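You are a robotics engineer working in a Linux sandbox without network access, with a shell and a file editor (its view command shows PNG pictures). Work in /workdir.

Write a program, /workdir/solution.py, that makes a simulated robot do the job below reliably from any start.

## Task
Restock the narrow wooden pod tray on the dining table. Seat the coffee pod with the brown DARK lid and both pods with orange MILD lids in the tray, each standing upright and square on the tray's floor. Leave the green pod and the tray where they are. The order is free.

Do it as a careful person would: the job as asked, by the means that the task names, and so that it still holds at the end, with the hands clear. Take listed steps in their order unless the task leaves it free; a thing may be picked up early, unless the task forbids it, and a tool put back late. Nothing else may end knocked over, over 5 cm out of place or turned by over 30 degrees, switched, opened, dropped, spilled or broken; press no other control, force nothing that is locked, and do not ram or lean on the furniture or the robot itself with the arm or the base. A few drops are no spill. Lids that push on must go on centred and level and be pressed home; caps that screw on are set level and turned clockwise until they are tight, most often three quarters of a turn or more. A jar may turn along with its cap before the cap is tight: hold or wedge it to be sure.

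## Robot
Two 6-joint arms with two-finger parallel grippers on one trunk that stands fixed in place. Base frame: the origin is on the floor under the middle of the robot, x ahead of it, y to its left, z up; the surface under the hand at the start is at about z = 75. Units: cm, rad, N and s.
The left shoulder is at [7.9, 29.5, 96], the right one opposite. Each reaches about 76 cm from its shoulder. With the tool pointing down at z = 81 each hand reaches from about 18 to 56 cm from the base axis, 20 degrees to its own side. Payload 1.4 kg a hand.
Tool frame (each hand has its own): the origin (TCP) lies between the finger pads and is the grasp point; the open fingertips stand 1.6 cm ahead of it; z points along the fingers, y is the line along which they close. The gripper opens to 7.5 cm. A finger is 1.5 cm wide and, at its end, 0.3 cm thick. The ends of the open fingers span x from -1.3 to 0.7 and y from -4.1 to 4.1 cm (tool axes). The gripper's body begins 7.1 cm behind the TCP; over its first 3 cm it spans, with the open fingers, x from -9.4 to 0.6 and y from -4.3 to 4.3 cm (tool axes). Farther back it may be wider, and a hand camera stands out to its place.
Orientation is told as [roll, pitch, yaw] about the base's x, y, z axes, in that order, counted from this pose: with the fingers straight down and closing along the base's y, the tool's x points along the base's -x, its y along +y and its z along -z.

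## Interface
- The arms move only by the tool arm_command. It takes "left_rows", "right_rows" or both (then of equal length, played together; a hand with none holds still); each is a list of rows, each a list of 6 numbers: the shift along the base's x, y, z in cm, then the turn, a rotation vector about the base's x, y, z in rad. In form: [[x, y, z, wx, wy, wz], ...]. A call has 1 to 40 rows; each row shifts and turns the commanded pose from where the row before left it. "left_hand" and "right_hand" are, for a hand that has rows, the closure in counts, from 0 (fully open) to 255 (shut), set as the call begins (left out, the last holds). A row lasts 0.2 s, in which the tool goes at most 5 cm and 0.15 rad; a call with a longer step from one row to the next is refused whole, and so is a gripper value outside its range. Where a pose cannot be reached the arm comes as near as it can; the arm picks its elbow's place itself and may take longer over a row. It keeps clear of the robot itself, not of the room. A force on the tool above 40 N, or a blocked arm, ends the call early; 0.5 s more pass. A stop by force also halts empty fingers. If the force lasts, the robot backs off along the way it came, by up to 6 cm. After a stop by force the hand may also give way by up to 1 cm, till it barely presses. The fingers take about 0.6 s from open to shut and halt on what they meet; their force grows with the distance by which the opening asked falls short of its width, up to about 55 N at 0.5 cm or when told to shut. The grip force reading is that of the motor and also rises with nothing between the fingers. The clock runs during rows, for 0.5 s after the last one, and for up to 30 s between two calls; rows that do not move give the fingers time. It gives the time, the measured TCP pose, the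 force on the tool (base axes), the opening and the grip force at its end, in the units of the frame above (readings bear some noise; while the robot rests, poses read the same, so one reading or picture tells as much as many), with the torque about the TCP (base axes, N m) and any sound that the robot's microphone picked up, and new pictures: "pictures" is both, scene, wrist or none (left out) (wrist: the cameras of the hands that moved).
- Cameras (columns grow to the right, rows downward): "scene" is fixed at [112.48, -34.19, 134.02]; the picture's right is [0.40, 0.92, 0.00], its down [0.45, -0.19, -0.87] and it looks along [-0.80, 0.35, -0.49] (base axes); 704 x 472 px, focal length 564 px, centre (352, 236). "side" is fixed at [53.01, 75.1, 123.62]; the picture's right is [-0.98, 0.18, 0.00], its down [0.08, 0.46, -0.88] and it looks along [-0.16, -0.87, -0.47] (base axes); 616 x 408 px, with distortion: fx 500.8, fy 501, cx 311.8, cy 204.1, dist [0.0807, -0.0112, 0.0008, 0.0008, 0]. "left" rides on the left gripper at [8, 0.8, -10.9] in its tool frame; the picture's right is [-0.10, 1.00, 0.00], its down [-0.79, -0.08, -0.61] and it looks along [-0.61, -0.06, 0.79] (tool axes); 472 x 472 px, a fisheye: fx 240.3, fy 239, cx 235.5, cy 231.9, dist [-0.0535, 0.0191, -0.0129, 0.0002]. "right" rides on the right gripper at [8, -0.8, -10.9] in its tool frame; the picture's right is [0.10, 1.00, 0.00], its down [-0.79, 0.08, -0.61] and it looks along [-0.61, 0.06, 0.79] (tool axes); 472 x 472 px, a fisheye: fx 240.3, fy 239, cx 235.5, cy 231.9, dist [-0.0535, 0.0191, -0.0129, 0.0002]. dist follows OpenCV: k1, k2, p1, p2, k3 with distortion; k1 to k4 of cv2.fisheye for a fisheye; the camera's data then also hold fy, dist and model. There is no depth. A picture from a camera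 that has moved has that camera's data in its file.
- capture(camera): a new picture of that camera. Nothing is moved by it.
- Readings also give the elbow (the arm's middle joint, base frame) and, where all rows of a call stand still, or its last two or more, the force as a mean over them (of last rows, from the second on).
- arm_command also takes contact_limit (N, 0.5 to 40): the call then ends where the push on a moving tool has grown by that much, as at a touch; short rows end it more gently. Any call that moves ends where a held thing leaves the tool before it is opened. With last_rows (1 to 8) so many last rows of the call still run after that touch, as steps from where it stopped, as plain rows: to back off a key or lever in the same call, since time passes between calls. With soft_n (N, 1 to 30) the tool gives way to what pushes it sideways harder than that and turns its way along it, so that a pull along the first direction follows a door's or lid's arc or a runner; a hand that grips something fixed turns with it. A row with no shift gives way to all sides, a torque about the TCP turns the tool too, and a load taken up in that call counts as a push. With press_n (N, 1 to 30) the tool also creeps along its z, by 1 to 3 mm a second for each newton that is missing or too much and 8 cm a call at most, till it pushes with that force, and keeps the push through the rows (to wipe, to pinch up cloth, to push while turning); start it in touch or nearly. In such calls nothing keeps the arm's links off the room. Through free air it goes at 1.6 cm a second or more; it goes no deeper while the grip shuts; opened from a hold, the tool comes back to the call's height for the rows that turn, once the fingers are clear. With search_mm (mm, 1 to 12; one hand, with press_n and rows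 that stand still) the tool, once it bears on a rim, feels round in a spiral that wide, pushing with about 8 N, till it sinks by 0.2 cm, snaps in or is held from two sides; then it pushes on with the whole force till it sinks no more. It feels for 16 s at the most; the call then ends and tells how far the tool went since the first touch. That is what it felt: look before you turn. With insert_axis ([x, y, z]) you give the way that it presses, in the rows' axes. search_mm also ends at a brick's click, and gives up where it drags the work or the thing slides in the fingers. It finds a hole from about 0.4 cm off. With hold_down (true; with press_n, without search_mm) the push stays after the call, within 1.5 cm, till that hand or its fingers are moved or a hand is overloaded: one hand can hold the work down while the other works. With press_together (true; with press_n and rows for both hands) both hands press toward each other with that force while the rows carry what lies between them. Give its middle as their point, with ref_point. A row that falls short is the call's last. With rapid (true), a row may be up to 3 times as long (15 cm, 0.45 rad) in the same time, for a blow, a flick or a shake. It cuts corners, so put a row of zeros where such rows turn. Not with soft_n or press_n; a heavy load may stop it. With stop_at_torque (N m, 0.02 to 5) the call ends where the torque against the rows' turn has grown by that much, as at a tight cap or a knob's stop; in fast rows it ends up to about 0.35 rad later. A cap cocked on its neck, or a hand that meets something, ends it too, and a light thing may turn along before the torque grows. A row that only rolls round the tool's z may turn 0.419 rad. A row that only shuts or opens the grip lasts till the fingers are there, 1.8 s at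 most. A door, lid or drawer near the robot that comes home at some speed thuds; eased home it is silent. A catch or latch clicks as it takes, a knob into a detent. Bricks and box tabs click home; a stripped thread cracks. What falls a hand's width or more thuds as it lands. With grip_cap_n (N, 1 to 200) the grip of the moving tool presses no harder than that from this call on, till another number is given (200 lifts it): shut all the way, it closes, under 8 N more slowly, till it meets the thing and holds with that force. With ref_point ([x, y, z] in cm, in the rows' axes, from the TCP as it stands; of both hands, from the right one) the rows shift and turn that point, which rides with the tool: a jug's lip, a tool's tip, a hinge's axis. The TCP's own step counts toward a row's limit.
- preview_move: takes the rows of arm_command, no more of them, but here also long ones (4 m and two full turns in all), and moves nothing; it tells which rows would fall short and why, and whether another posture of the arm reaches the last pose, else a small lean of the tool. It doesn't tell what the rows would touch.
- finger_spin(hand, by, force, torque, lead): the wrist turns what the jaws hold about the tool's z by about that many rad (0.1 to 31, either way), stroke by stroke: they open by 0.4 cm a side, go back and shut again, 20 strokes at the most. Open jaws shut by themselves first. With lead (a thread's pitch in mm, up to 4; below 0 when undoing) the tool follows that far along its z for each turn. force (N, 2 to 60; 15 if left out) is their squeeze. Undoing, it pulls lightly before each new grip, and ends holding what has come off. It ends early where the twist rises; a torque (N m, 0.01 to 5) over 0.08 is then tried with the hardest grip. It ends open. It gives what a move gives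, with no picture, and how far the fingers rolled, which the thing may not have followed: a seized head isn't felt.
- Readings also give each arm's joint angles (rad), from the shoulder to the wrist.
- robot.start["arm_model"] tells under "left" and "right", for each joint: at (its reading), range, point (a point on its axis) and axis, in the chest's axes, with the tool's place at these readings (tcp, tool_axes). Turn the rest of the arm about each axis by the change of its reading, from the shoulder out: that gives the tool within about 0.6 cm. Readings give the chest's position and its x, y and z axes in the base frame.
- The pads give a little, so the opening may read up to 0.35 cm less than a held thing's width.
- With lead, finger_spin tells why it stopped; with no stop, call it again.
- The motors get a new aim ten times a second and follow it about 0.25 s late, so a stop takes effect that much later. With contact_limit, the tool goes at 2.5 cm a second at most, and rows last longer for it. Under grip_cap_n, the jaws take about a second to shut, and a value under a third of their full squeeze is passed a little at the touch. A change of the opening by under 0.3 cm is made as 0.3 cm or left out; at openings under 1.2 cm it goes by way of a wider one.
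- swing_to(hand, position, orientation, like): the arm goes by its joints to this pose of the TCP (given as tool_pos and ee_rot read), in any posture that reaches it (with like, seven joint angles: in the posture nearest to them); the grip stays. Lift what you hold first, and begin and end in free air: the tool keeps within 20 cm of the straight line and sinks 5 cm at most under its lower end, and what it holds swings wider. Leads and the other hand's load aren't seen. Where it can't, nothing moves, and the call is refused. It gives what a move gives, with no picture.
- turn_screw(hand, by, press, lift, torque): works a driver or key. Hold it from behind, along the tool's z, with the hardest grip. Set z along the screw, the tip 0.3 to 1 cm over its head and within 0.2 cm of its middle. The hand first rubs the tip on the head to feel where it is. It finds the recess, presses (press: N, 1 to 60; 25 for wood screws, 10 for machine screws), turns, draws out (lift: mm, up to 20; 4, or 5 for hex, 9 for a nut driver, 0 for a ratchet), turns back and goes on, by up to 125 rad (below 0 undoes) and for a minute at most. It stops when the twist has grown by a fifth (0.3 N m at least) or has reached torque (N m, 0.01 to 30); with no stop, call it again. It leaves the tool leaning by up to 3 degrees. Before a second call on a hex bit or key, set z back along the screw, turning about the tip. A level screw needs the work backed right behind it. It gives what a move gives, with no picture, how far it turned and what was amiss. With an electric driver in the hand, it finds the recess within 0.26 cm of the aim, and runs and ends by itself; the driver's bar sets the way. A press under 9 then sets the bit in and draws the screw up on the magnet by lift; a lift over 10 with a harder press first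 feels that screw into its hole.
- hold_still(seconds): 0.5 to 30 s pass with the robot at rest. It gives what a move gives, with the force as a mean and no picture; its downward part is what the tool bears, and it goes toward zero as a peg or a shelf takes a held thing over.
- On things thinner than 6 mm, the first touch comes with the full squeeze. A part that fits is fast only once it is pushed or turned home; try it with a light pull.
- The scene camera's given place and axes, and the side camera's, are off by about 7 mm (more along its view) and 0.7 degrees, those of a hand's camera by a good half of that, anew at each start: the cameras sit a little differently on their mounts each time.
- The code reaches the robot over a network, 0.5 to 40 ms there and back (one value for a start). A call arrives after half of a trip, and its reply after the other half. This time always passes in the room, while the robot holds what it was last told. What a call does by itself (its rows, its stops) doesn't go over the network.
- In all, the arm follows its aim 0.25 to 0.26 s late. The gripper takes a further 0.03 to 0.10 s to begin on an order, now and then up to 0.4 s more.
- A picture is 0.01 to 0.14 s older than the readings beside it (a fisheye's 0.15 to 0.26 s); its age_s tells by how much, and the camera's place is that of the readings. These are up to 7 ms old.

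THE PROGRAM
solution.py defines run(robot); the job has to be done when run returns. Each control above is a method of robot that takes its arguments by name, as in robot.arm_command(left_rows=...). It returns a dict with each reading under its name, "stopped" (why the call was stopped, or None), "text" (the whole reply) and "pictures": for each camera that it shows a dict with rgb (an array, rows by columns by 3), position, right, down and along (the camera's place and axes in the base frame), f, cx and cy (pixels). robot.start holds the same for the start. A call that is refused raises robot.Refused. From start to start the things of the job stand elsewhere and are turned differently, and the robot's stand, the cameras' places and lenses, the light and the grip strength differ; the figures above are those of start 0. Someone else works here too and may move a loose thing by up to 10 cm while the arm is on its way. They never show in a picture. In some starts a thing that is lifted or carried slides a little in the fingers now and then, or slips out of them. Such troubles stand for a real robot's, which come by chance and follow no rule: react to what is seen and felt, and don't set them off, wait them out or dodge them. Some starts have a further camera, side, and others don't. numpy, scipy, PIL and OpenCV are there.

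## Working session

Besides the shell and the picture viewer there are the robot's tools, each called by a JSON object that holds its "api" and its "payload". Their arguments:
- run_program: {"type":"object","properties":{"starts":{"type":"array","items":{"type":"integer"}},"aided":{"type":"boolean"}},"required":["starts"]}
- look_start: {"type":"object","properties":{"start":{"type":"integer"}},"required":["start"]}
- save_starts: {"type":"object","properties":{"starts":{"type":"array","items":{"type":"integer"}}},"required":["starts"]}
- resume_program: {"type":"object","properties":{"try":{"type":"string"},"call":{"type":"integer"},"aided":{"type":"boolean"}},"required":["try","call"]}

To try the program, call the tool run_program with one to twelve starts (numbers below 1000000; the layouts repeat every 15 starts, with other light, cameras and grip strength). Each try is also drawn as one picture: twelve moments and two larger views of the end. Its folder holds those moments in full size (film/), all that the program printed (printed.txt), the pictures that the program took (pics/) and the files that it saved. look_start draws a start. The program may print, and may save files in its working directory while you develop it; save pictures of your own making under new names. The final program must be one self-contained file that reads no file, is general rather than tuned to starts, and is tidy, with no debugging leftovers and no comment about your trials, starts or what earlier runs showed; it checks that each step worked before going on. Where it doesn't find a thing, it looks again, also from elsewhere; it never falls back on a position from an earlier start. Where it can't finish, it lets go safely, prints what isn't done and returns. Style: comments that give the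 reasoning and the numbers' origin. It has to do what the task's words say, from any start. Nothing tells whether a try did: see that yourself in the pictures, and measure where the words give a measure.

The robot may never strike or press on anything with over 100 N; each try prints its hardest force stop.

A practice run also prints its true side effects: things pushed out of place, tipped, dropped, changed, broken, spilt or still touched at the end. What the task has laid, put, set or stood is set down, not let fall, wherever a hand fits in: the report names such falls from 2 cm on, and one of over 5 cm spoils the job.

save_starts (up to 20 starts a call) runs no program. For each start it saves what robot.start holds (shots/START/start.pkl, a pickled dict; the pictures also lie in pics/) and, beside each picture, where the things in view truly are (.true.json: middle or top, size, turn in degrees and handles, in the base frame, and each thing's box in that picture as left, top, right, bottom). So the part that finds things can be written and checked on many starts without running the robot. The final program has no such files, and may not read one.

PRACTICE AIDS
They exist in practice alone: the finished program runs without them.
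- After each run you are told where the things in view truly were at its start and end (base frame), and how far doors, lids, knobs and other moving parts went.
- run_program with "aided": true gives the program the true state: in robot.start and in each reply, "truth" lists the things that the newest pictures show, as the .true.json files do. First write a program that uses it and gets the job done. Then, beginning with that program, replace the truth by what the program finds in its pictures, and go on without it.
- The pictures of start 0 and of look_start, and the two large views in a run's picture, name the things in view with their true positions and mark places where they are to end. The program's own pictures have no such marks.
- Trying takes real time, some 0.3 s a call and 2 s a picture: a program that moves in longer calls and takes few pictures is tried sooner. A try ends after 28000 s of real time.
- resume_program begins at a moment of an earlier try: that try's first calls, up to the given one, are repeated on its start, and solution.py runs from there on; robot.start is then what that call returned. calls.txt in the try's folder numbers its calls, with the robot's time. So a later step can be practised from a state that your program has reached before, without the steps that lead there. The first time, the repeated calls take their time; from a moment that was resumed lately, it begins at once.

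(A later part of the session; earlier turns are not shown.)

```bash
cd /workdir; cp dev/sol_020.py solution.py; cat dev/lg.py; python3 dev/lg.py runs/022_start147 300 480 | cut -c1-220 | tail -150
```

```text
import sys,pickle,numpy as np
np.set_printoptions(precision=1,suppress=True,linewidth=200)
from scipy.spatial.transform import Rotation as R
run,lo,hi=sys.argv[1],int(sys.argv[2]),int(sys.argv[3]);L=pickle.load(open(run+'/log.pkl','rb'));print(len(L));old=None
for i,(n,k,r) in enumerate(L):
    if not lo<=i<=hi: continue
    if n=='arm_command':
        h='left' if 'left_rows' in k else 'right';A=R.from_euler('xyz',r[h+'_ee_rot']).as_matrix()@np.diag([-1,1,-1]);yaw=np.arctan2(-A[0,1],A[1,1]);t=np.arctan2(A[:2,2]@[np.cos(yaw),np.sin(yaw)],-A[2,2])
        print(i,h[0],'cmd',np.sum(k[h+'_rows'],0)[:3],'at',np.array(r[h+'_tool_pos']),np.degrees([yaw,t]).round(),'w',r[h+'_gripper_width'],k.get(h+'_hand',''),r['stopped'] or '')
    if n=='capture' and 'truth' in r:
        T=[(t['name'][:4],t['centre'],t['tilt']) for t in r['truth'] if 'coffee' in t['name'] and (t['tilt']>3 or t['centre'][2]>78)]
        if T and T!=old: print(i,'     ',k['camera'],*T);old=T
465
300 l cmd [ 0.   0.  -0.5] at [39.7 12.9 76.8] [30. 45.] w 4.26  
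302       left ('mild', [39.5, 12.3, 77.5], 95)
303 l cmd [ 0.   0.  -0.5] at [39.8 12.9 76.7] [30. 46.] w 4.26  
305       left ('mild', [39.6, 12.3, 77.5], 95)
306 l cmd [0.  0.  0.6] at [39.9 12.9 76.7] [30. 46.] w 4.26  
307 l cmd [0. 0. 0.] at [39.8 12.8 76.7] [30. 45.] w 6.15 44 
308 l cmd [ 0.   0.  11.6] at [39.5 13.2 87.4] [30. 45.] w 6.15  
309 l cmd [0. 0. 0.] at [39.5 13.1 87.5] [30. 45.] w 7.45 0 
310       scene ('mild', [40.1, 12.3, 77.0], 82)
317 l cmd [-6.5 24.9 10.5] at [33.  37.7 98.4] [-17.  12.] w 7.45  
322 l cmd [  8.9 -23.6  -0.4] at [41.7 14.3 98.2] [-29.   6.] w 7.45  
327 l cmd [-7.7  7.7 -0.2] at [34.5 21.9 97.3] [-0. -6.] w 7.45  
330 l cmd [ 9.5 14.1  0.7] at [43.5 35.8 98.6] [-51.   6.] w 7.45  
333 l cmd [ 18.5 -17.8  -2.6] at [61.8 18.2 96.3] [-12.  40.] w 7.45  
336 l cmd [-28.9  19.7   1.8] at [33.5 37.8 97.5] [-17.  12.] w 7.45  
337 r cmd [ 8.6 23.8  0.5] at [ 41.7 -14.3  98.4] [29.  6.] w 7.5  
342 r cmd [-7.7 -7.7 -0.4] at [ 34.3 -21.9  97.5] [ 0. -6.] w 7.5  
345 r cmd [  9.7 -14.1   0.5] at [ 43.8 -35.7  98.4] [51.  6.] w 7.5  
348 r cmd [18.2 17.7 -2.4] at [ 61.8 -18.4  96.2] [12. 40.] w 7.5  
351 r cmd [-28.8 -19.6   1.8] at [ 33.3 -37.6  97.6] [17. 12.] w 7.5  
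352 l cmd [  7.2 -23.7  -9.8] at [40.5 14.3 87.9] [ 30. -20.] w 7.45  
356 l cmd [ 0.9 -0.8 -4.5] at [41.5 13.5 83.5] [ 30. -20.] w 7.45  
359 l cmd [ 0.1  0.  -2.8] at [41.8 13.4 80.8] [ 30. -20.] w 7.45  
362 l cmd [-0.1  0.2 -1.8] at [41.5 13.5 78.8] [ 30. -20.] w 7.45  
365 l cmd [ 0.2  0.1 -1.2] at [41.8 13.5 77.7] [ 30. -20.] w 7.45  
368 l cmd [0. 0. 0.] at [41.7 13.6 77.5] [ 30. -20.] w 4.49 255 
369 l cmd [-1.8  0.5 10.9] at [39.9 14.  87.7] [ 30. -20.] w 4.49  
371       left ('mild', [38.3, 12.7, 87.0], 82)
372 l cmd [ 8.1 -7.3 -0.2] at [47.7  6.7 88.1] [-82.  54.] w 4.49  
374       left ('mild', [47.1, 7.0, 86.9], 10)
375 l cmd [-8.7 -5.2 -0.7] at [39.3  1.8 87.3] [-16.  55.] w 4.49  
377       left ('mild', [38.1, 1.3, 86.4], 8)
378 l cmd [ 9.7 11.2  0.1] at [48.7 12.9 87.5] [-82.  54.] w 4.49  
380       left ('mild', [48.2, 13.2, 86.2], 9)
381 l cmd [-15.6  -9.7  -0.1] at [33.2  3.3 87.3] [-16.  55.] w 4.49  
383       left ('mild', [32.2, 2.5, 86.2], 5)
385 l cmd [16.7 -3.2  2.1] at [49.9 -0.1 89.3] [-22.  55.] w 4.49  
387       left ('mild', [48.9, -0.7, 88.3], 3)
388 l cmd [-0.   0.1 -5.6] at [49.9 -0.2 84.5] [-22.  55.] w 4.49  
390       left ('mild', [48.9, -0.7, 83.5], 3)
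391 l cmd [ 0.3 -0.3 -3.3] at [50.2 -0.3 80.8] [-22.  54.] w 4.49  
393       left ('mild', [49.3, -0.8, 79.2], 2)
394 l cmd [ 0.1 -0.3 -1.1] at [50.3 -0.4 79.7] [-23.  54.] w 4.49  
396       left ('mild', [49.3, -0.9, 78.1], 2)
397 l cmd [ 0.   0.  -0.5] at [50.4 -0.5 79.3] [-23.  55.] w 4.49  
400 l cmd [ 0.   0.  -0.5] at [50.7 -0.7 79.3] [-23.  56.] w 4.49  
403 l cmd [ 0.   0.  -0.5] at [50.9 -0.9 79.3] [-23.  57.] w 4.49  
406 l cmd [ 0.   0.  -0.5] at [51.1 -1.1 79.3] [-23.  57.] w 4.49  
409 l cmd [0.  0.  9.1] at [50.3 -0.6 85.6] [-23.  54.] w 4.47  
410 l cmd [0.  0.  2.8] at [50.4 -0.5 88.3] [-23.  54.] w 4.47  
412       left ('mild', [49.5, -0.9, 86.2], 2)
413 l cmd [-4.7  1.1 -0.9] at [45.6  0.8 87.7] [-15.  40.] w 4.47  
415       left ('mild', [44.2, 0.3, 85.3], 15)
416 l cmd [ 3.5  7.4 -0.2] at [49.1  8.  88.6] [-82.  46.] w 4.47  
418       left ('mild', [48.6, 8.5, 86.1], 11)
420 l cmd [ 0.5 -9.7  2.2] at [50.  -1.2 91. ] [-83.  55.] w 1.58  stopped in row 6 (left hand): the held thing left the tool; the commanded pose is now the measured one
421 l cmd [0. 0. 0.] at [50.  -1.2 91. ] [-83.  55.] w 6.22 44 
422 l cmd [0. 0. 0.] at [50.  -1.2 91. ] [-83.  55.] w 7.5 0 
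423       scene ('mild', [45.7, -2.3, 77.5], 82)
430 l cmd [-17.   39.2   7. ] at [32.9 37.8 98. ] [-17.  12.] w 7.5  
435 l cmd [  9.  -23.8  -0. ] at [41.8 14.2 98.3] [-28.   6.] w 7.5  
440 l cmd [-7.8  7.8 -0.3] at [34.2 21.7 97.5] [-1. -6.] w 7.5  
443 l cmd [ 9.8 14.3  0.5] at [43.8 36.2 98.4] [-51.   6.] w 7.5  
446 l cmd [ 18.2 -18.2  -2.4] at [61.9 18.2 96.2] [-12.  40.] w 7.5  
449 l cmd [-28.9  19.8   1.8] at [33.6 37.9 97.5] [-17.  12.] w 7.5  
450 r cmd [ 8.9 23.7  0.4] at [ 41.8 -14.2  98.3] [29.  6.] w 7.5  
455 r cmd [-7.8 -7.8 -0.3] at [ 34.2 -21.9  97.5] [ 0. -6.] w 7.5  
458 r cmd [  9.8 -14.1   0.5] at [ 43.7 -36.   98.3] [51.  6.] w 7.5  
461 r cmd [18.3 18.  -2.3] at [ 62.  -18.1  96.2] [12. 41.] w 7.5  
464 r cmd [-29.  -19.9   1.8] at [ 33.5 -37.6  97.5] [17. 11.] w 7.5  
```

View /workdir/runs/022_start147/film.png

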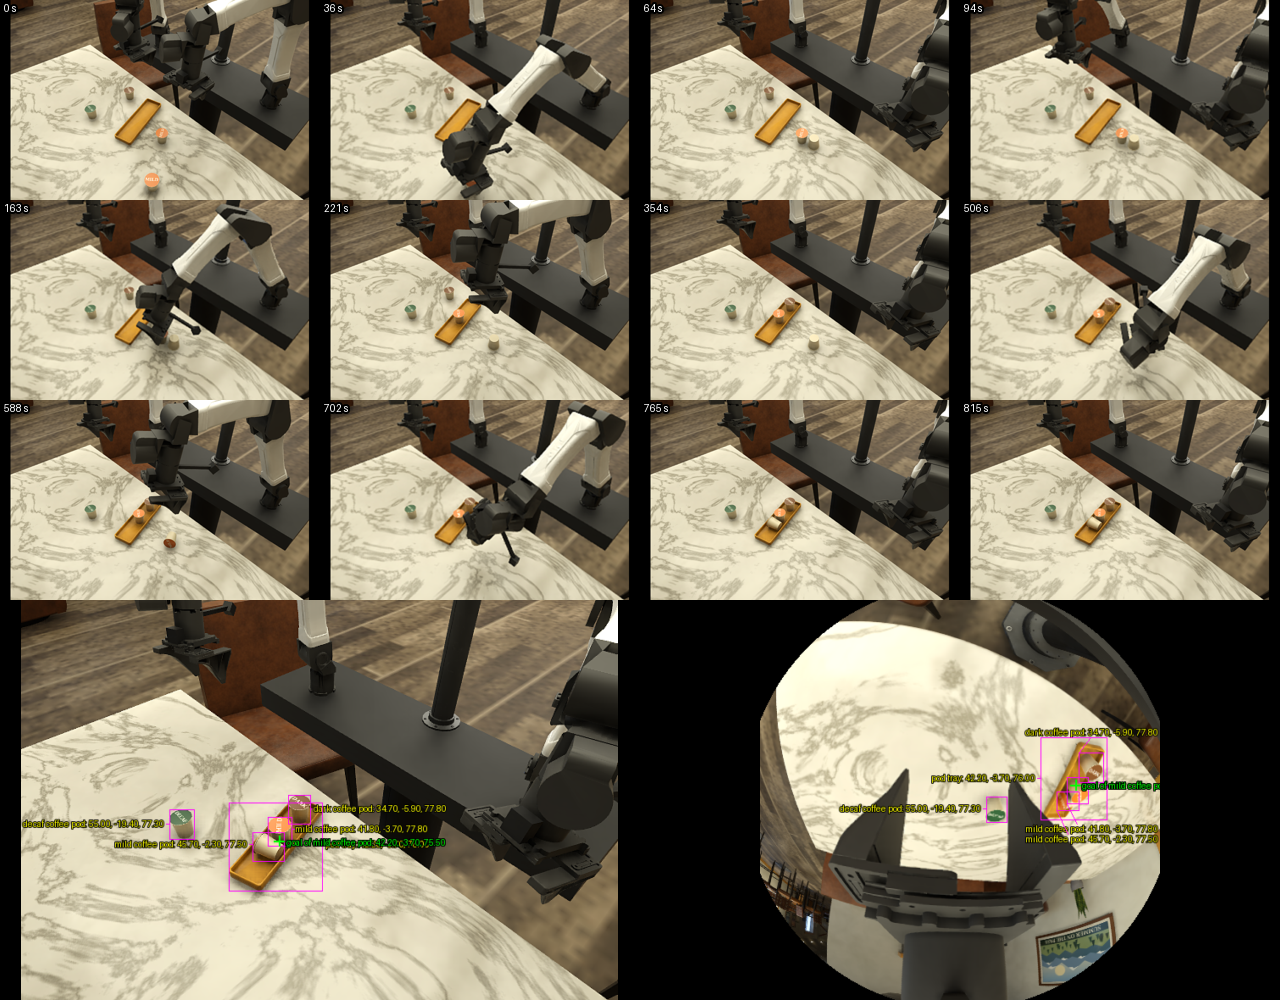

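```bash
cd /workdir; python3 dev/lg.py runs/022_start142 200 490 | cut -c1-200 | grep -v "at \[\(33\|34\|41\|42\|43\|44\|61\|62\)\..* 9[5-9]\." | tail -150
```

```text
483
201       right ('mild', [58.9, 17.8, 77.8], 180)
202 r cmd [18.4 18.  -2.4] at [ 62.  -18.3  96.2] [12. 40.] w 7.49  
205 r cmd [-29.  -19.7   1.8] at [ 33.5 -37.6  97.6] [17. 11.] w 7.49  
206 l cmd [ 25.3 -19.4  -8.6] at [58.3 18.9 88.8] [-82.  50.] w 7.49  
236 r cmd [ 8.5 23.6  0.5] at [ 41.8 -14.3  98.2] [29.  7.] w 7.49  
241 r cmd [-7.8 -7.7 -0.2] at [ 34.2 -21.7  97.6] [ 0. -6.] w 7.49  
244 r cmd [  9.8 -14.3   0.4] at [ 43.6 -36.   98.4] [51.  6.] w 7.49  
247 r cmd [18.4 18.1 -2.4] at [ 62.  -18.3  96.3] [12. 40.] w 7.49  
250 r cmd [-29.  -19.7   1.7] at [ 33.4 -37.8  97.4] [17. 12.] w 7.49  
251 l cmd [ 25.2 -19.7  -8.6] at [58.1 18.4 88. ] [ 97. -40.] w 7.49  
255 l cmd [ 0.6  0.  -5.2] at [59.  18.3 84.3] [ 97. -40.] w 7.49  
258 l cmd [-0.2  0.  -3.3] at [58.9 18.2 81. ] [ 98. -40.] w 7.49  
261 l cmd [-0.2 -0.  -1.6] at [58.7 18.2 79.3] [ 98. -40.] w 7.49  
264 l cmd [0. 0. 0.] at [58.8 18.2 79. ] [ 98. -40.] w 4.72 255 
265 l cmd [ 0.  0. 10.] at [58.4 18.1 88.2] [ 97. -40.] w 1.71  
268       left ('mild', [58.4, 17.8, 77.8], 180)
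269 l cmd [0. 0. 0.] at [58.5 18.1 88.3] [ 98. -40.] w 6.19 44 
270 l cmd [0. 0. 0.] at [58.5 18.1 88.3] [ 98. -40.] w 7.49 0 
298 r cmd [ 8.6 23.9  0.5] at [ 41.7 -14.2  98.2] [29.  6.] w 7.49  
303 r cmd [-7.7 -7.8 -0.2] at [ 34.5 -21.8  97.6] [ 1. -6.] w 7.49  
306 r cmd [  9.5 -14.2   0.4] at [ 43.6 -35.9  98.4] [51.  6.] w 7.49  
309 r cmd [18.4 17.9 -2.4] at [ 62.  -18.3  96.2] [12. 40.] w 7.49  
312 r cmd [-29.  -19.7   1.8] at [ 33.6 -37.8  97.4] [17. 12.] w 7.49  
313 l cmd [ 24.1 -20.5  -8.8] at [57.2 17.4 88.9] [60. 55.] w 7.49  
317 l cmd [ 0.7 -1.1 -3.9] at [58.1 16.1 85.4] [60. 55.] w 7.49  
320 l cmd [ 0.   0.  -3.1] at [58.3 16.1 82.6] [60. 55.] w 7.49  
323 l cmd [-0.2 -0.  -2.2] at [57.9 16.2 79.7] [60. 55.] w 7.49  
326 l cmd [ 0.1 -0.2 -0.6] at [58.  16.1 78.9] [60. 55.] w 7.49  
329 l cmd [0. 0. 0.] at [58.1 16.1 79.2] [60. 56.] w 3.95 255 
330 l cmd [-0.8  0.4  9.8] at [57.  16.7 87.7] [60. 56.] w 3.95  
332       left ('mild', [57.2, 18.0, 86.2], 179)
333 l cmd [-13.    0.8   0.3] at [44.1 17.1 88.6] [ 90. -25.] w 3.95  
335       left ('mild', [44.1, 16.4, 87.8], 100)
337 l cmd [-0.1  0.4 -4.4] at [44.2 17.4 85. ] [ 91. -40.] w 3.95  
339       left ('mild', [44.5, 16.4, 84.7], 85)
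340 l cmd [-0.2  0.3 -3.4] at [43.8 17.6 81.5] [ 90. -40.] w 3.95  
342       left ('mild', [44.1, 16.6, 81.4], 85)
343 l cmd [ 0.2  0.  -1.4] at [43.9 17.7 80.1] [ 90. -40.] w 3.95  
345       left ('mild', [44.2, 16.7, 79.9], 85)
346 l cmd [ 0.   0.  -0.5] at [43.9 17.7 79.7] [ 90. -40.] w 3.95  
348       left ('mild', [44.2, 16.7, 79.5], 85)
349 l cmd [ 0.   0.  -0.5] at [44.  17.7 79.3] [ 90. -40.] w 3.95  
351       left ('mild', [44.3, 16.7, 79.1], 85)
352 l cmd [ 0.   0.  -0.5] at [44.  17.7 78.8] [ 90. -40.] w 3.95  
354       left ('mild', [44.4, 16.7, 78.7], 85)
355 l cmd [ 0.   0.  -0.5] at [44.  17.8 78.3] [ 90. -40.] w 3.95  
357       left ('mild', [44.3, 16.7, 78.2], 85)
358 l cmd [ 0.   0.  -0.5] at [44.  17.8 77.9] [ 90. -40.] w 3.95  
360       left ('mild', [44.4, 16.7, 77.8], 85)
361 l cmd [ 0.   0.  -0.5] at [44.  17.8 77.5] [ 90. -40.] w 3.95  
363       left ('mild', [44.3, 16.8, 77.3], 85)
364 l cmd [ 0.   0.  -0.5] at [44.  17.8 77.4] [ 90. -40.] w 3.95  
366       left ('mild', [44.4, 16.8, 77.3], 85)
367 l cmd [0.  0.  0.5] at [44.  17.7 77.5] [ 90. -40.] w 3.95  
368 l cmd [0. 0. 0.] at [43.8 17.7 77.6] [ 90. -40.] w 6.23 44 
369 l cmd [ 0.   0.  11.4] at [43.7 17.8 88.1] [ 90. -40.] w 6.26  
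370 l cmd [0. 0. 0.] at [43.8 17.7 88.1] [ 90. -40.] w 7.49 0 
371       scene ('mild', [43.2, 16.8, 77.0], 82)
398 r cmd [ 8.5 23.7  0.5] at [ 41.6 -14.2  98.3] [29.  6.] w 7.49  
403 r cmd [-7.6 -7.8 -0.3] at [ 34.3 -21.8  97.6] [ 1. -6.] w 7.49  
406 r cmd [  9.7 -14.2   0.5] at [ 43.6 -35.9  98.4] [51.  6.] w 7.49  
409 r cmd [18.4 17.9 -2.4] at [ 62.  -18.3  96.3] [12. 40.] w 7.49  
412 r cmd [-29.  -19.7   1.7] at [ 33.4 -37.7  97.3] [17. 12.] w 7.49  
413 l cmd [  9.8 -23.  -10. ] at [43.  14.9 88. ] [-90. -20.] w 7.49  
417 l cmd [-0.2 -1.7 -4. ] at [42.7 13.4 84.2] [-90. -21.] w 7.49  
420 l cmd [ 0.  -0.3 -3.1] at [43.  12.9 81.2] [-90. -20.] w 7.49  
423 l cmd [-0.3  0.3 -2. ] at [42.8 13.1 79.4] [-90. -20.] w 7.49  
426 l cmd [-0.   0.2 -1.6] at [42.5 13.3 77.5] [-90. -20.] w 7.49  
429 l cmd [0. 0. 0.] at [42.6 13.3 77.3] [-90. -20.] w 4.51 255 
430 l cmd [-0.3  0.2 11.2] at [42.  13.8 87.3] [-90. -21.] w 4.51  
432       left ('mild', [42.5, 17.2, 86.9], 83)
433 l cmd [ 7.  -0.3  0.2] at [49.3 13.5 88.5] [-0. 56.] w 4.51  
435       left ('mild', [49.8, 14.7, 84.3], 7)
436 l cmd [-2.9  2.9 -1. ] at [46.2 16.2 87. ] [-15.  55.] w 4.51  
438       left ('mild', [46.4, 16.8, 82.8], 9)
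439 l cmd [-2.7  1.   0.5] at [43.5 17.2 87.5] [-15.  55.] w 4.51  
441       left ('mild', [43.6, 17.9, 83.2], 9)
443 l cmd [15.6 -2.6  3. ] at [59.  14.6 91.2] [-15.  56.] w 4.51  
445       left ('mild', [59.3, 15.0, 86.9], 7)
447 l cmd [-8.5 -2.4 -3.7] at [50.8 12.5 86.9] [14. 55.] w 4.51  
449       left ('mild', [51.2, 13.8, 83.0], 9)
450 l cmd [-3.2 -1.   0.6] at [47.5 11.4 87.3] [15. 55.] w 4.51  
452       left ('mild', [48.0, 13.0, 83.5], 8)
453 l cmd [-2.9 -0.7  0.2] at [44.6 10.6 87.4] [15. 55.] w 4.51  
455       left ('mild', [45.2, 12.3, 83.6], 8)
457 l cmd [12.8  2.2  3.4] at [57.2 12.8 91.7] [15. 56.] w 4.51  
459       left ('mild', [57.6, 13.6, 87.7], 7)
460 l cmd [ 0.5  0.6 -3.8] at [57.9 13.3 88.4] [15. 55.] w 4.51  
462       left ('mild', [58.2, 14.1, 84.5], 8)
463 l cmd [-0.1  0.1 -3.1] at [57.9 13.3 85.4] [15. 55.] w 4.51  
465       left ('mild', [58.2, 14.3, 81.5], 8)
466 l cmd [-0.1  0.1 -1.6] at [57.7 13.4 83.5] [15. 55.] w 4.51  
468       left ('mild', [58.0, 14.4, 79.7], 9)
469 l cmd [-0.1  0.2 -1. ] at [57.7 13.5 82.7] [15. 55.] w 4.51  
471       left ('mild', [58.0, 14.5, 78.9], 9)
472 l cmd [ 0.   0.  -0.5] at [57.7 13.7 82.2] [15. 55.] w 4.51  
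474       left ('mild', [57.9, 14.6, 78.4], 9)
475 l cmd [ 0.   0.  -0.5] at [57.7 13.6 81.9] [15. 55.] w 4.51  
477       left ('mild', [58.0, 14.6, 78.0], 8)
478 l cmd [ 0.   0.  -0.5] at [57.8 13.6 81.8] [15. 55.] w 4.51  
480       left ('mild', [58.1, 14.5, 78.0], 8)
481 l cmd [0.  0.  0.5] at [57.8 13.6 81.9] [15. 55.] w 4.51  
482 l cmd [0. 0. 0.] at [57.7 13.7 81.8] [15. 55.] w 6.19 44 
```

View /workdir/runs/022_start142/film.png

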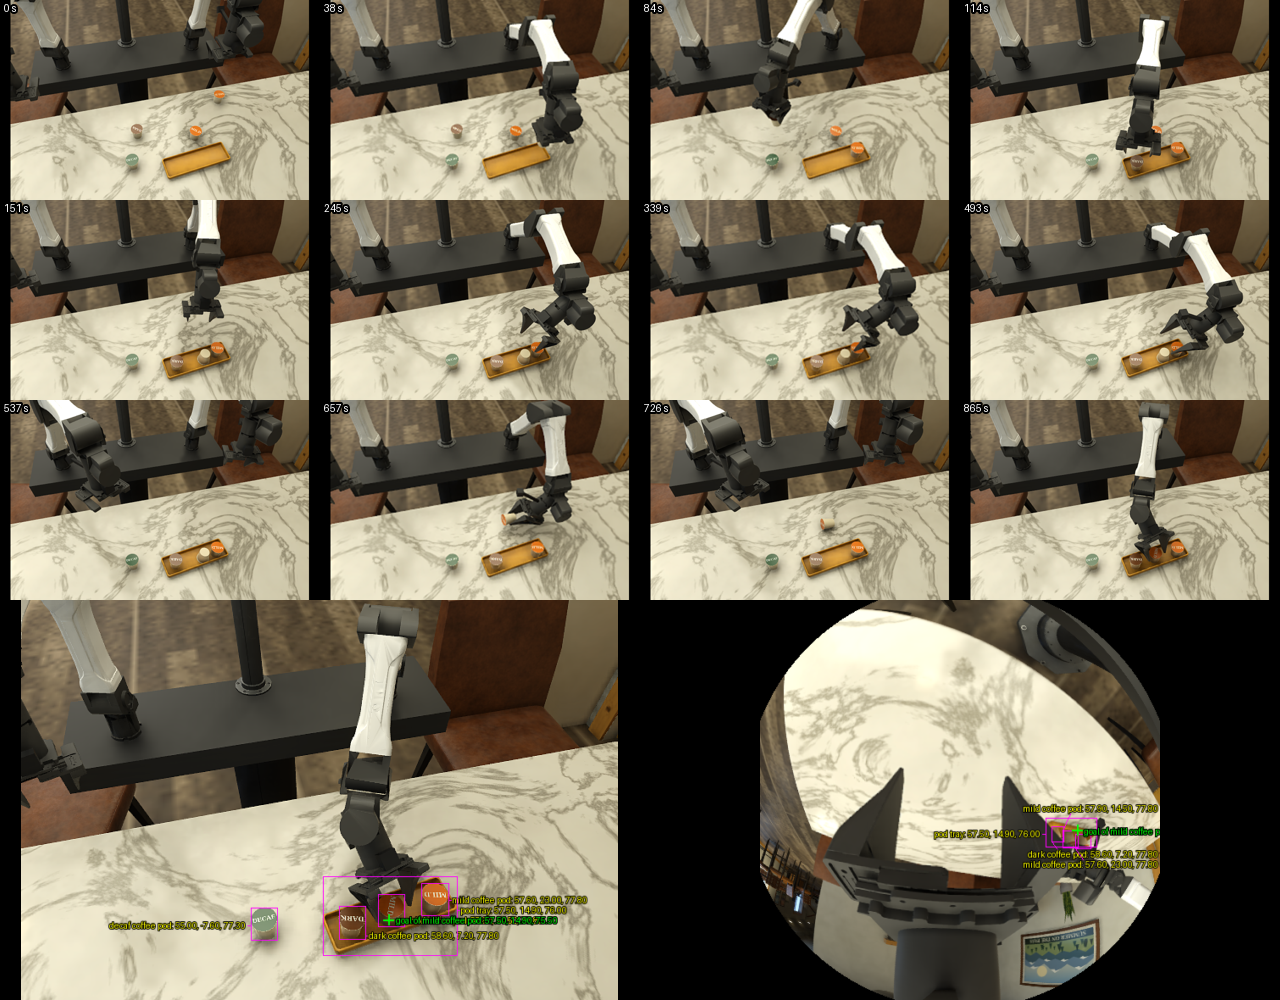

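```bash
cd /workdir; sed -n 420,760p dev/sol.py
```

```text
def outline_pixels(view, thing):
    """A thing's outline in its own frame and in the picture, its outward normals, its plain points."""
    points, along, inside, plain = thing.outline(thing.local(view.eye()))
    pixels = view.project(thing.world(points))
    normals = unit(view.project(thing.world(points + 0.02 * along)) - pixels)[:, ::-1] * [1, -1]
    normals *= np.sign((normals * (pixels - view.project(thing.world(inside)))).sum(1))[:, None]
    return points, pixels, normals, plain


def fit(view, things, reaches, hidden=None, covariance=None):
    """Move the things, and correct the view, till their outlines lie on edges.

    There is one round for each reach (cm): look for edges that far from the
    outlines, then solve for the poses that meet them, weighed against the doubts.
    Gives the covariance that is left; an earlier one may be added to the doubts.
    """
    hidden = view.hidden if hidden is None else hidden
    starts = [(thing.origin, thing.axes) for thing in things]
    doubt = np.concatenate([view.doubt] + [thing.doubt for thing in things])
    state = np.concatenate([view.fix - view.expected, np.zeros(6 * len(things))])
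    free = np.flatnonzero(doubt)
    prior = np.linalg.inv(np.diag(doubt[free] ** 2) + (0 if covariance is None else covariance))

    def pose(i, state):
        change = state[3 + 6 * i:9 + 6 * i]
        return starts[i][0] + change[:3], turn(change[3:]) @ starts[i][1]

    for reach in reaches:
        matches = []
        for i, thing in enumerate(things):
            points, pixels, normals, plain = outline_pixels(view, thing)
            scale = view.scale(thing.world(points)).mean()
            mask = hidden
            if isinstance(thing, Tray):     # pods cover parts of the tray's outline
                mask = hidden.copy()
                for pod in things:
                    if isinstance(pod, Pod):
                        view.hide(pod.corners(), mask)
            span = max(2.0, reach * scale)
            offsets, found, thing.in_sight = view.find_edges(pixels, normals, span, thing.colour, plain, mask)
            thing.on_edge = found & (np.abs(offsets) < max(1.2, 0.1 * scale))
            goals = pixels + normals * offsets[:, None]
            matches.append((points[found], normals[found], goals[found], np.full(found.sum(), span / 4)))

        def misfit(state):
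            parts = []
            for i, (points, normals, goals, _) in enumerate(matches):
                origin, axes = pose(i, state)
                pixels = view.project(origin + points @ axes.T, view.expected + state[:3])
                parts.append(((pixels - goals) * normals).sum(1))
            return np.concatenate(parts)

        spread = np.concatenate([match[3] for match in matches])
        error = misfit(state)
        slope = np.stack([(misfit(state + 1e-4 * np.eye(len(state))[k]) - error) / 1e-4 for k in free], 1)
        step = np.zeros(len(free))
        for widen in (3, 1.5, 1, 1):
            # Stray edges (letters, shadows) get little weight. Neighbouring points
            # share their errors, so each counts as good to three times the spread.
            weight = 1 / (1 + ((error + slope @ step) / (widen * spread)) ** 2) / (3 * spread) ** 2
            normal = slope.T @ (slope * weight[:, None]) + prior
            step = -np.linalg.solve(normal, slope.T @ (weight * error) + prior @ state[free])
        state[free] += step
        view.fix = view.expected + state[:3]
        for i, thing in enumerate(things):
            thing.origin, thing.axes = pose(i, state)
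    return np.linalg.inv(normal)


class Tracker:
    """Follows one thing through a hand's views on its way down.

    One view, above all a slanting one, mixes up range, height and tilt. The
    arm's errors change little over a short move, so views from several heights
    sort them out. This is a Kalman filter, with fit() as its update.
    """

    def __init__(self, view, thing, drift, hidden):
        self.thing, self.drift, self.view = thing, np.array(drift), view
        self.covariance = fit(view, [thing], (0.6, 0.4, 0.25, 0.15, 0.15), hidden)

    def update(self, view, hidden):
        view.fix = view.expected = self.view.fix
        view.doubt, self.thing.doubt = np.array([0.008, 0.008, 0.08]), self.drift
        self.covariance = fit(view, [self.thing], (1.4, 1.0, 0.7, 0.4, 0.25, 0.15, 0.15), hidden, self.covariance)
        self.view = view


def table_grid(step, z):
    x, y = np.meshgrid(np.arange(*WORK_X, step), np.arange(*WORK_Y, step), indexing="ij")
    return np.stack([x, y, np.full(x.shape, z)], -1)


def fit_tray(view, tray):
    """Fit the tray from a rough pose. If that fails, the view is left as it was.

    Its long sides hold it everywhere but lengthwise, so it is slid along them
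    to where its whole outline has wood within and none without.
    """
    before = view.fix
    fit(view, [tray], (2.0, 1.5, 1.0, 0.6))
    start, best = tray.origin, (-np.inf, None)
    for shift in np.arange(-9, 9.1, 0.5):
        tray.origin = start + shift * tray.axes[:, 0]
        points, pixels, normals, _ = outline_pixels(view, tray)
        depth = (0.3 * view.scale(tray.world(points)) + 1)[:, None] * normals
        inner, outer = (view.sample(view.maps["wood"], pixels + s * depth) for s in (-1, 1))
        bare = view.sample(view.maps["table"], pixels - depth)
        shown = 1 - view.sample(view.hidden, pixels, 1.0)
        # Only an end can tell; the sides just must not run out over bare table.
        score = (shown * (inner - outer))[60:].sum() - (shown * bare).sum() - 0.1 * abs(shift)
        if score > best[0]:
            best = (score, tray.origin)
    tray.origin = best[1]
    fit(view, [tray], (0.8, 0.5, 0.3, 0.25, 0.25))
    if tray.pinned() and view.plausible():
        return tray
    view.fix = before
    return None


def find_tray(view):
    """Search the table for a wooden oblong with marble round it, and fit the tray."""
    cell = 0.5
    grid = table_grid(cell, TABLE_Z + TRAY_SIZE[2] / 2)
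    pixels = view.project(grid)
    shown = (1 - view.sample(view.hidden, pixels, 1.0)) * view.tells(grid)
    wood, table = (view.sample(view.maps[k], pixels) * shown for k in ("wood", "table"))
    x, y = np.meshgrid(*[np.arange(-32, 33) * cell] * 2, indexing="ij")
    best = (0.0, None)
    for yaw in np.radians(np.arange(0, 180, 5)):
        beyond = np.maximum(np.abs(x * np.cos(yaw) + y * np.sin(yaw)) - TRAY_SIZE[0] / 2,
                            np.abs(y * np.cos(yaw) - x * np.sin(yaw)) - TRAY_SIZE[1] / 2)
        inner, outer = (beyond < 0).astype(np.float32), ((beyond > 0.7) & (beyond < 2.7)).astype(np.float32)
        score = (cv2.filter2D(wood - 0.5 * table, -1, inner / inner.sum(), borderType=cv2.BORDER_CONSTANT)
                 + cv2.filter2D(0.3 * table - wood, -1, outer / outer.sum(), borderType=cv2.BORDER_CONSTANT))
        if score.max() > best[0]:
            best = (score.max(), (*grid.reshape(-1, 3)[score.argmax(), :2], yaw))
    return fit_tray(view, Tray(*best[1])) if best[0] > 0.35 else None


def find_lids(view, colour, axes, z, doubt):
    """Search the table for lids of this colour, turned by axes, with their middle at z."""
    spots = table_grid(0.5, z).reshape(-1, 3)
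    rays = spots - view.eye()
    pixels = view.project(spots)
    # A lid seen at under 8 degrees is too thin to tell.
    keep = ((view.sample(cv2.blur(view.maps[colour], (7, 7)), pixels) > 0.2)
            & (-unit(rays) @ axes[:, 2] > 0.14) & view.tells(spots))
    if not keep.any():
        return []
    spots, pixels = spots[keep], pixels[keep]
    angles = np.linspace(0, 2 * np.pi, 20, endpoint=False)
    rim = view.project(spots[:, None] + circle(LID_RADIUS, 0, angles) @ axes.T) - pixels[:, None]
    scores = 0
    for size in (0.85, 1.0, 1.18):      # an error in the camera's tilt changes the range
        inner, outer = (pixels[:, None] + rim * size * share for share in (0.78, 1.3))
        drop = view.sample(view.maps[colour], inner) - view.sample(view.maps[colour], outer)
        scores = np.maximum(scores, drop.mean(1))
    pods, before = [], view.fix
    for _ in range(12):
        k = int(np.argmax(scores))
        if scores[k] < 0.3:
            break
        scores[np.linalg.norm(spots - spots[k], axis=1) < 2.5] = 0
        pod = Pod(spots[k], colour, axes, doubt)
        fit(view, [pod], (0.8, 0.5, 0.3, 0.2, 0.2))
        real = view.plausible() and pod.support() > 0.6 and pod.in_sight.mean() > 0.55 and pod.shows_letters(view)
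        # Undo this one lid's correction of the view, but keep the lid on its ray.
        (eye, fitted), view.fix = view.camera(), before
        ray = view.camera()[1] @ fitted.T @ (pod.origin - eye)
        pod.origin = view.eye() + ray * (z - view.eye()[2]) / min(ray[2], -1e-3)
        if real and all(apart(pod.origin, other.origin) > 3 for other in pods):
            pods.append(pod)
    return pods


# -------------------------------------------------------------------- the map

class Scene:
    """The tray (or None) and the pods: as one view shows them, or as a map of several."""

    def __init__(self, tray, pods, view=None):
        self.tray, self.pods, self.view = tray, pods, view

    def coloured(self, colour):
        return [pod for pod in self.pods if pod.colour == colour]

    def nearest(self, pod, within):
        """This scene's pod that stands for that one, or None."""
        near = [other for other in self.coloured(pod.colour) if apart(other.middle(), pod.middle()) < within]
        return min(near, key=lambda other: apart(other.middle(), pod.middle()), default=None)

    def rules_out(self, pod, origin):
        """Has this view a better sight of that place than the pod had, and no such lid there?"""
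        view = self.view
        # A pale link of an arm, in a fixed camera's way, would pass for bare table.
        if view is None or view.fixed or pod.fallen():
            return False
        if not view.tells(origin) or view.sharpness(origin) ** 2 < pod.weight:
            return False
        angles = np.linspace(0, 2 * np.pi, 24, endpoint=False)
        pixels = view.project(origin + np.vstack([circle(radius, 0, angles) for radius in (0.7, 1.5, 2.3)]))
        return (view.sample(view.hidden, pixels, 1.0).mean() < 0.1
                and view.sample(view.maps[pod.colour], pixels).mean() < 0.05)


def look(view, known=None):
    """What one picture shows. known is the map so far, if there is one."""
    def standing():
        return [pod for colour in WANTED
                for pod in find_lids(view, colour, np.eye(3), TABLE_Z + POD_HEIGHT, (FREE, FREE, 0.3, 0, 0, 0))]

    # A pod before the tray's wall would pass for its end, so pods are blanked out first.
    pods, hidden = standing(), view.hidden.copy()
    for pod in pods + (known.pods if known is not None else []):
        view.hide(pod.corners(0.2))
    tray = None
    if known is not None and known.tray is not None:
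        tray = fit_tray(view, Tray(*known.tray.origin[:2], known.tray.yaw()))
    tray = tray or find_tray(view)
    view.hidden = hidden
    if tray is not None:
        pods = standing()       # again, now that the tray has levelled the view
    for pod in pods:
        if tray is not None and tray.holds(pod.origin):
            ray = pod.origin - view.eye()
            pod.origin = pod.origin + ray * TRAY_FLOOR / ray[2]
        pod.doubt[2] = 0.1
    for pod in known.pods if known is not None else []:
        spot = laid_over(pod.middle(), known.tray, tray)
        if pod.fallen() and view.say(spot) > 4:
            pod = resting(spot, pod.axes, tray)
            score, shift = match(view, pod, 3.6)
            if score > 0.3:
                # On its side it may have rolled, or lean on the tray's wall; on its lid it is square.
                turns = (0.1, 0.1, 0.2) if pod.lean() < 2.3 else (0, 0, 0)
                pod = WholePod(pod.origin + shift, "warm", pod.axes, (FREE, FREE, 0.15, *turns))
                pods = [other for other in pods if apart(other.origin, pod.origin) > 4.0] + [pod]
    things = pods + ([tray] if tray is not None else [])
    if things:
        fit(view, things, (0.6, 0.4, 0.25, 0.2, 0.2))
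    for thing in things:
        thing.weight = view.sharpness(thing.origin) ** 2
    return Scene(tray, pods, view)


def laid_over(points, source, target):
    """Points of a view that shows the tray as source, for one that shows it as target.

    Each camera is off by some centimetres as a whole, and this takes it out.
    """
    if source is None or target is None or not source.matches(target):
        return points
    return target.origin + (points - source.origin) @ turn(target.turned_from(source) * UP).T


def merge(scenes, wanted):
    """One map from several scenes, with at most the wanted number of pods of each colour."""
    trays, tray = [scene.tray for scene in scenes if scene.tray is not None], None
    if trays:
        best = max(trays, key=lambda a: sum(b.weight for b in trays if a.matches(b)))
        group = [other for other in trays if best.matches(other)]
        poses = [(*other.origin[:2], best.yaw() + other.turned_from(best)) for other in group]
        tray = Tray(*np.average(poses, axis=0, weights=[other.weight for other in group]))
    sightings = [(pod, laid_over(pod.origin, scene.tray, tray)) for scene in scenes for pod in scene.pods]
    groups = []
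    for pod, origin in sorted(sightings, key=lambda sighting: -sighting[0].weight):
        # Two pods cannot be nearer than their width, so nearer sightings are of one pod.
        group = next((g for g in groups if apart(g[0][1], origin) < 1.7 * POD_RADIUS), None)
        if group is None:
            groups.append([(pod, origin)])
        elif group[0][0].colour == pod.colour:
            group.append((pod, origin))
    pods = []
    for group in sorted(groups, key=lambda g: -sum(pod.weight for pod, _ in g)):
        best = group[0][0]
        pod = Pod(np.average([origin for _, origin in group], axis=0, weights=[p.weight for p, _ in group]),
                  best.colour, best.axes)
        pod.weight = best.weight
        if not any(scene.rules_out(pod, laid_over(pod.origin, tray, scene.tray))
                   for scene in scenes if not any(sighting in scene.pods for sighting, _ in group)):
            pods.append(pod)
    return Scene(tray, [pod for colour, count in wanted.items()
                        for pod in [pod for pod in pods if pod.colour == colour][:count]])


def bareness(view):
    """This view's votes for marble in twelve directions round each of the SPOTS.

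    They look 8 cm out, so that a pod which rolls a little stays on the table.
    """
    rings = SPOTS[:, None] + 8 * heading(np.linspace(0, 2 * np.pi, 12, endpoint=False))
    pixels = view.project(rings)
    weight = view.tells(rings) * view.sharpness(rings) ** 2 * (1 - view.sample(view.hidden, pixels, 1.0))
    return weight * (view.sample(view.maps["table"], pixels) - 0.6)


# ---------------------------------------------------------------- fallen pods

# The ways a pod can rest: upright, on its lid, and on its side in 24 directions.
RESTS = [np.eye(3), turn([np.pi, 0, 0])] + [turn(LYING * heading(yaw)) for yaw in np.radians(np.arange(0, 360, 15))]


def resting(place, axes, tray=None):
    """A pod that rests with its middle over this place, turned by axes."""
    pod = WholePod(place + POD_HEIGHT / 2 * axes[:, 2], "warm", axes)
    pod.origin[2] += TABLE_Z - pod.bottom() + (TRAY_FLOOR if tray is not None and tray.holds(place) else 0)
    return pod


def match(view, pod, reach):
    """Slide the pod up to reach cm over the table, to where the picture looks most like it.

    Its cream cup has the marble's colour, so shape has to tell: edges that run
    with the outline, no vein across the cup, and the lid where it should show.
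    Gives the score (marble gets up to about 0.35, a pod 0.4 to 1) and the shift.
    """
    steps = np.arange(-reach, reach + 0.1, 0.2)
    shifts = np.stack(np.meshgrid(steps, steps, 0.0), -1).reshape(-1, 3)
    slides = (view.project(pod.middle() + shifts) - view.project(pod.middle()))[:, None]
    _, pixels, normals, plain = outline_pixels(view, pod)
    lengths = np.linalg.norm(np.gradient(pixels, axis=0), axis=1).clip(0, 0.4 * view.scale(pod.origin))
    scores = view.edge_across(pixels + slides, normals) @ lengths / lengths.sum()

    eye = pod.local(view.eye())
    angles, depths = np.meshgrid(np.arctan2(eye[1], eye[0]) + np.linspace(-0.7, 0.7, 4), np.linspace(1, 3.8, 5))
    cup = view.project(pod.world(circle(1.95, 0, angles.ravel()) - depths.reshape(-1, 1) * UP)) + slides
    veins = np.maximum(view.edge_across(cup, unit(view.project(pod.origin) - view.project(pod.foot()))), 0)
    scores -= np.hypot(*unit(eye)[:2]) * (0.5 * veins + view.sample(view.maps["warm"], cup)).mean(1)
    if not np.all(plain):
        lid = view.project(pod.world(circle(1.7, 0, np.linspace(0, 2 * np.pi, 12, endpoint=False)))) + slides
        scores += 0.5 * (view.sample(view.maps["warm"], lid).mean(1) - 0.5)
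    scores -= 0.08 * np.linalg.norm(shifts, axis=1) / reach
    return scores.max(), shifts[scores.argmax()]


def likely_places(scenes, tray, taken):
    """The 30 places, other than those taken, that are most plainly ringed by edges, 1.8 to 3 cm out."""
    grid = table_grid(0.7, TABLE_Z + POD_RADIUS)
```

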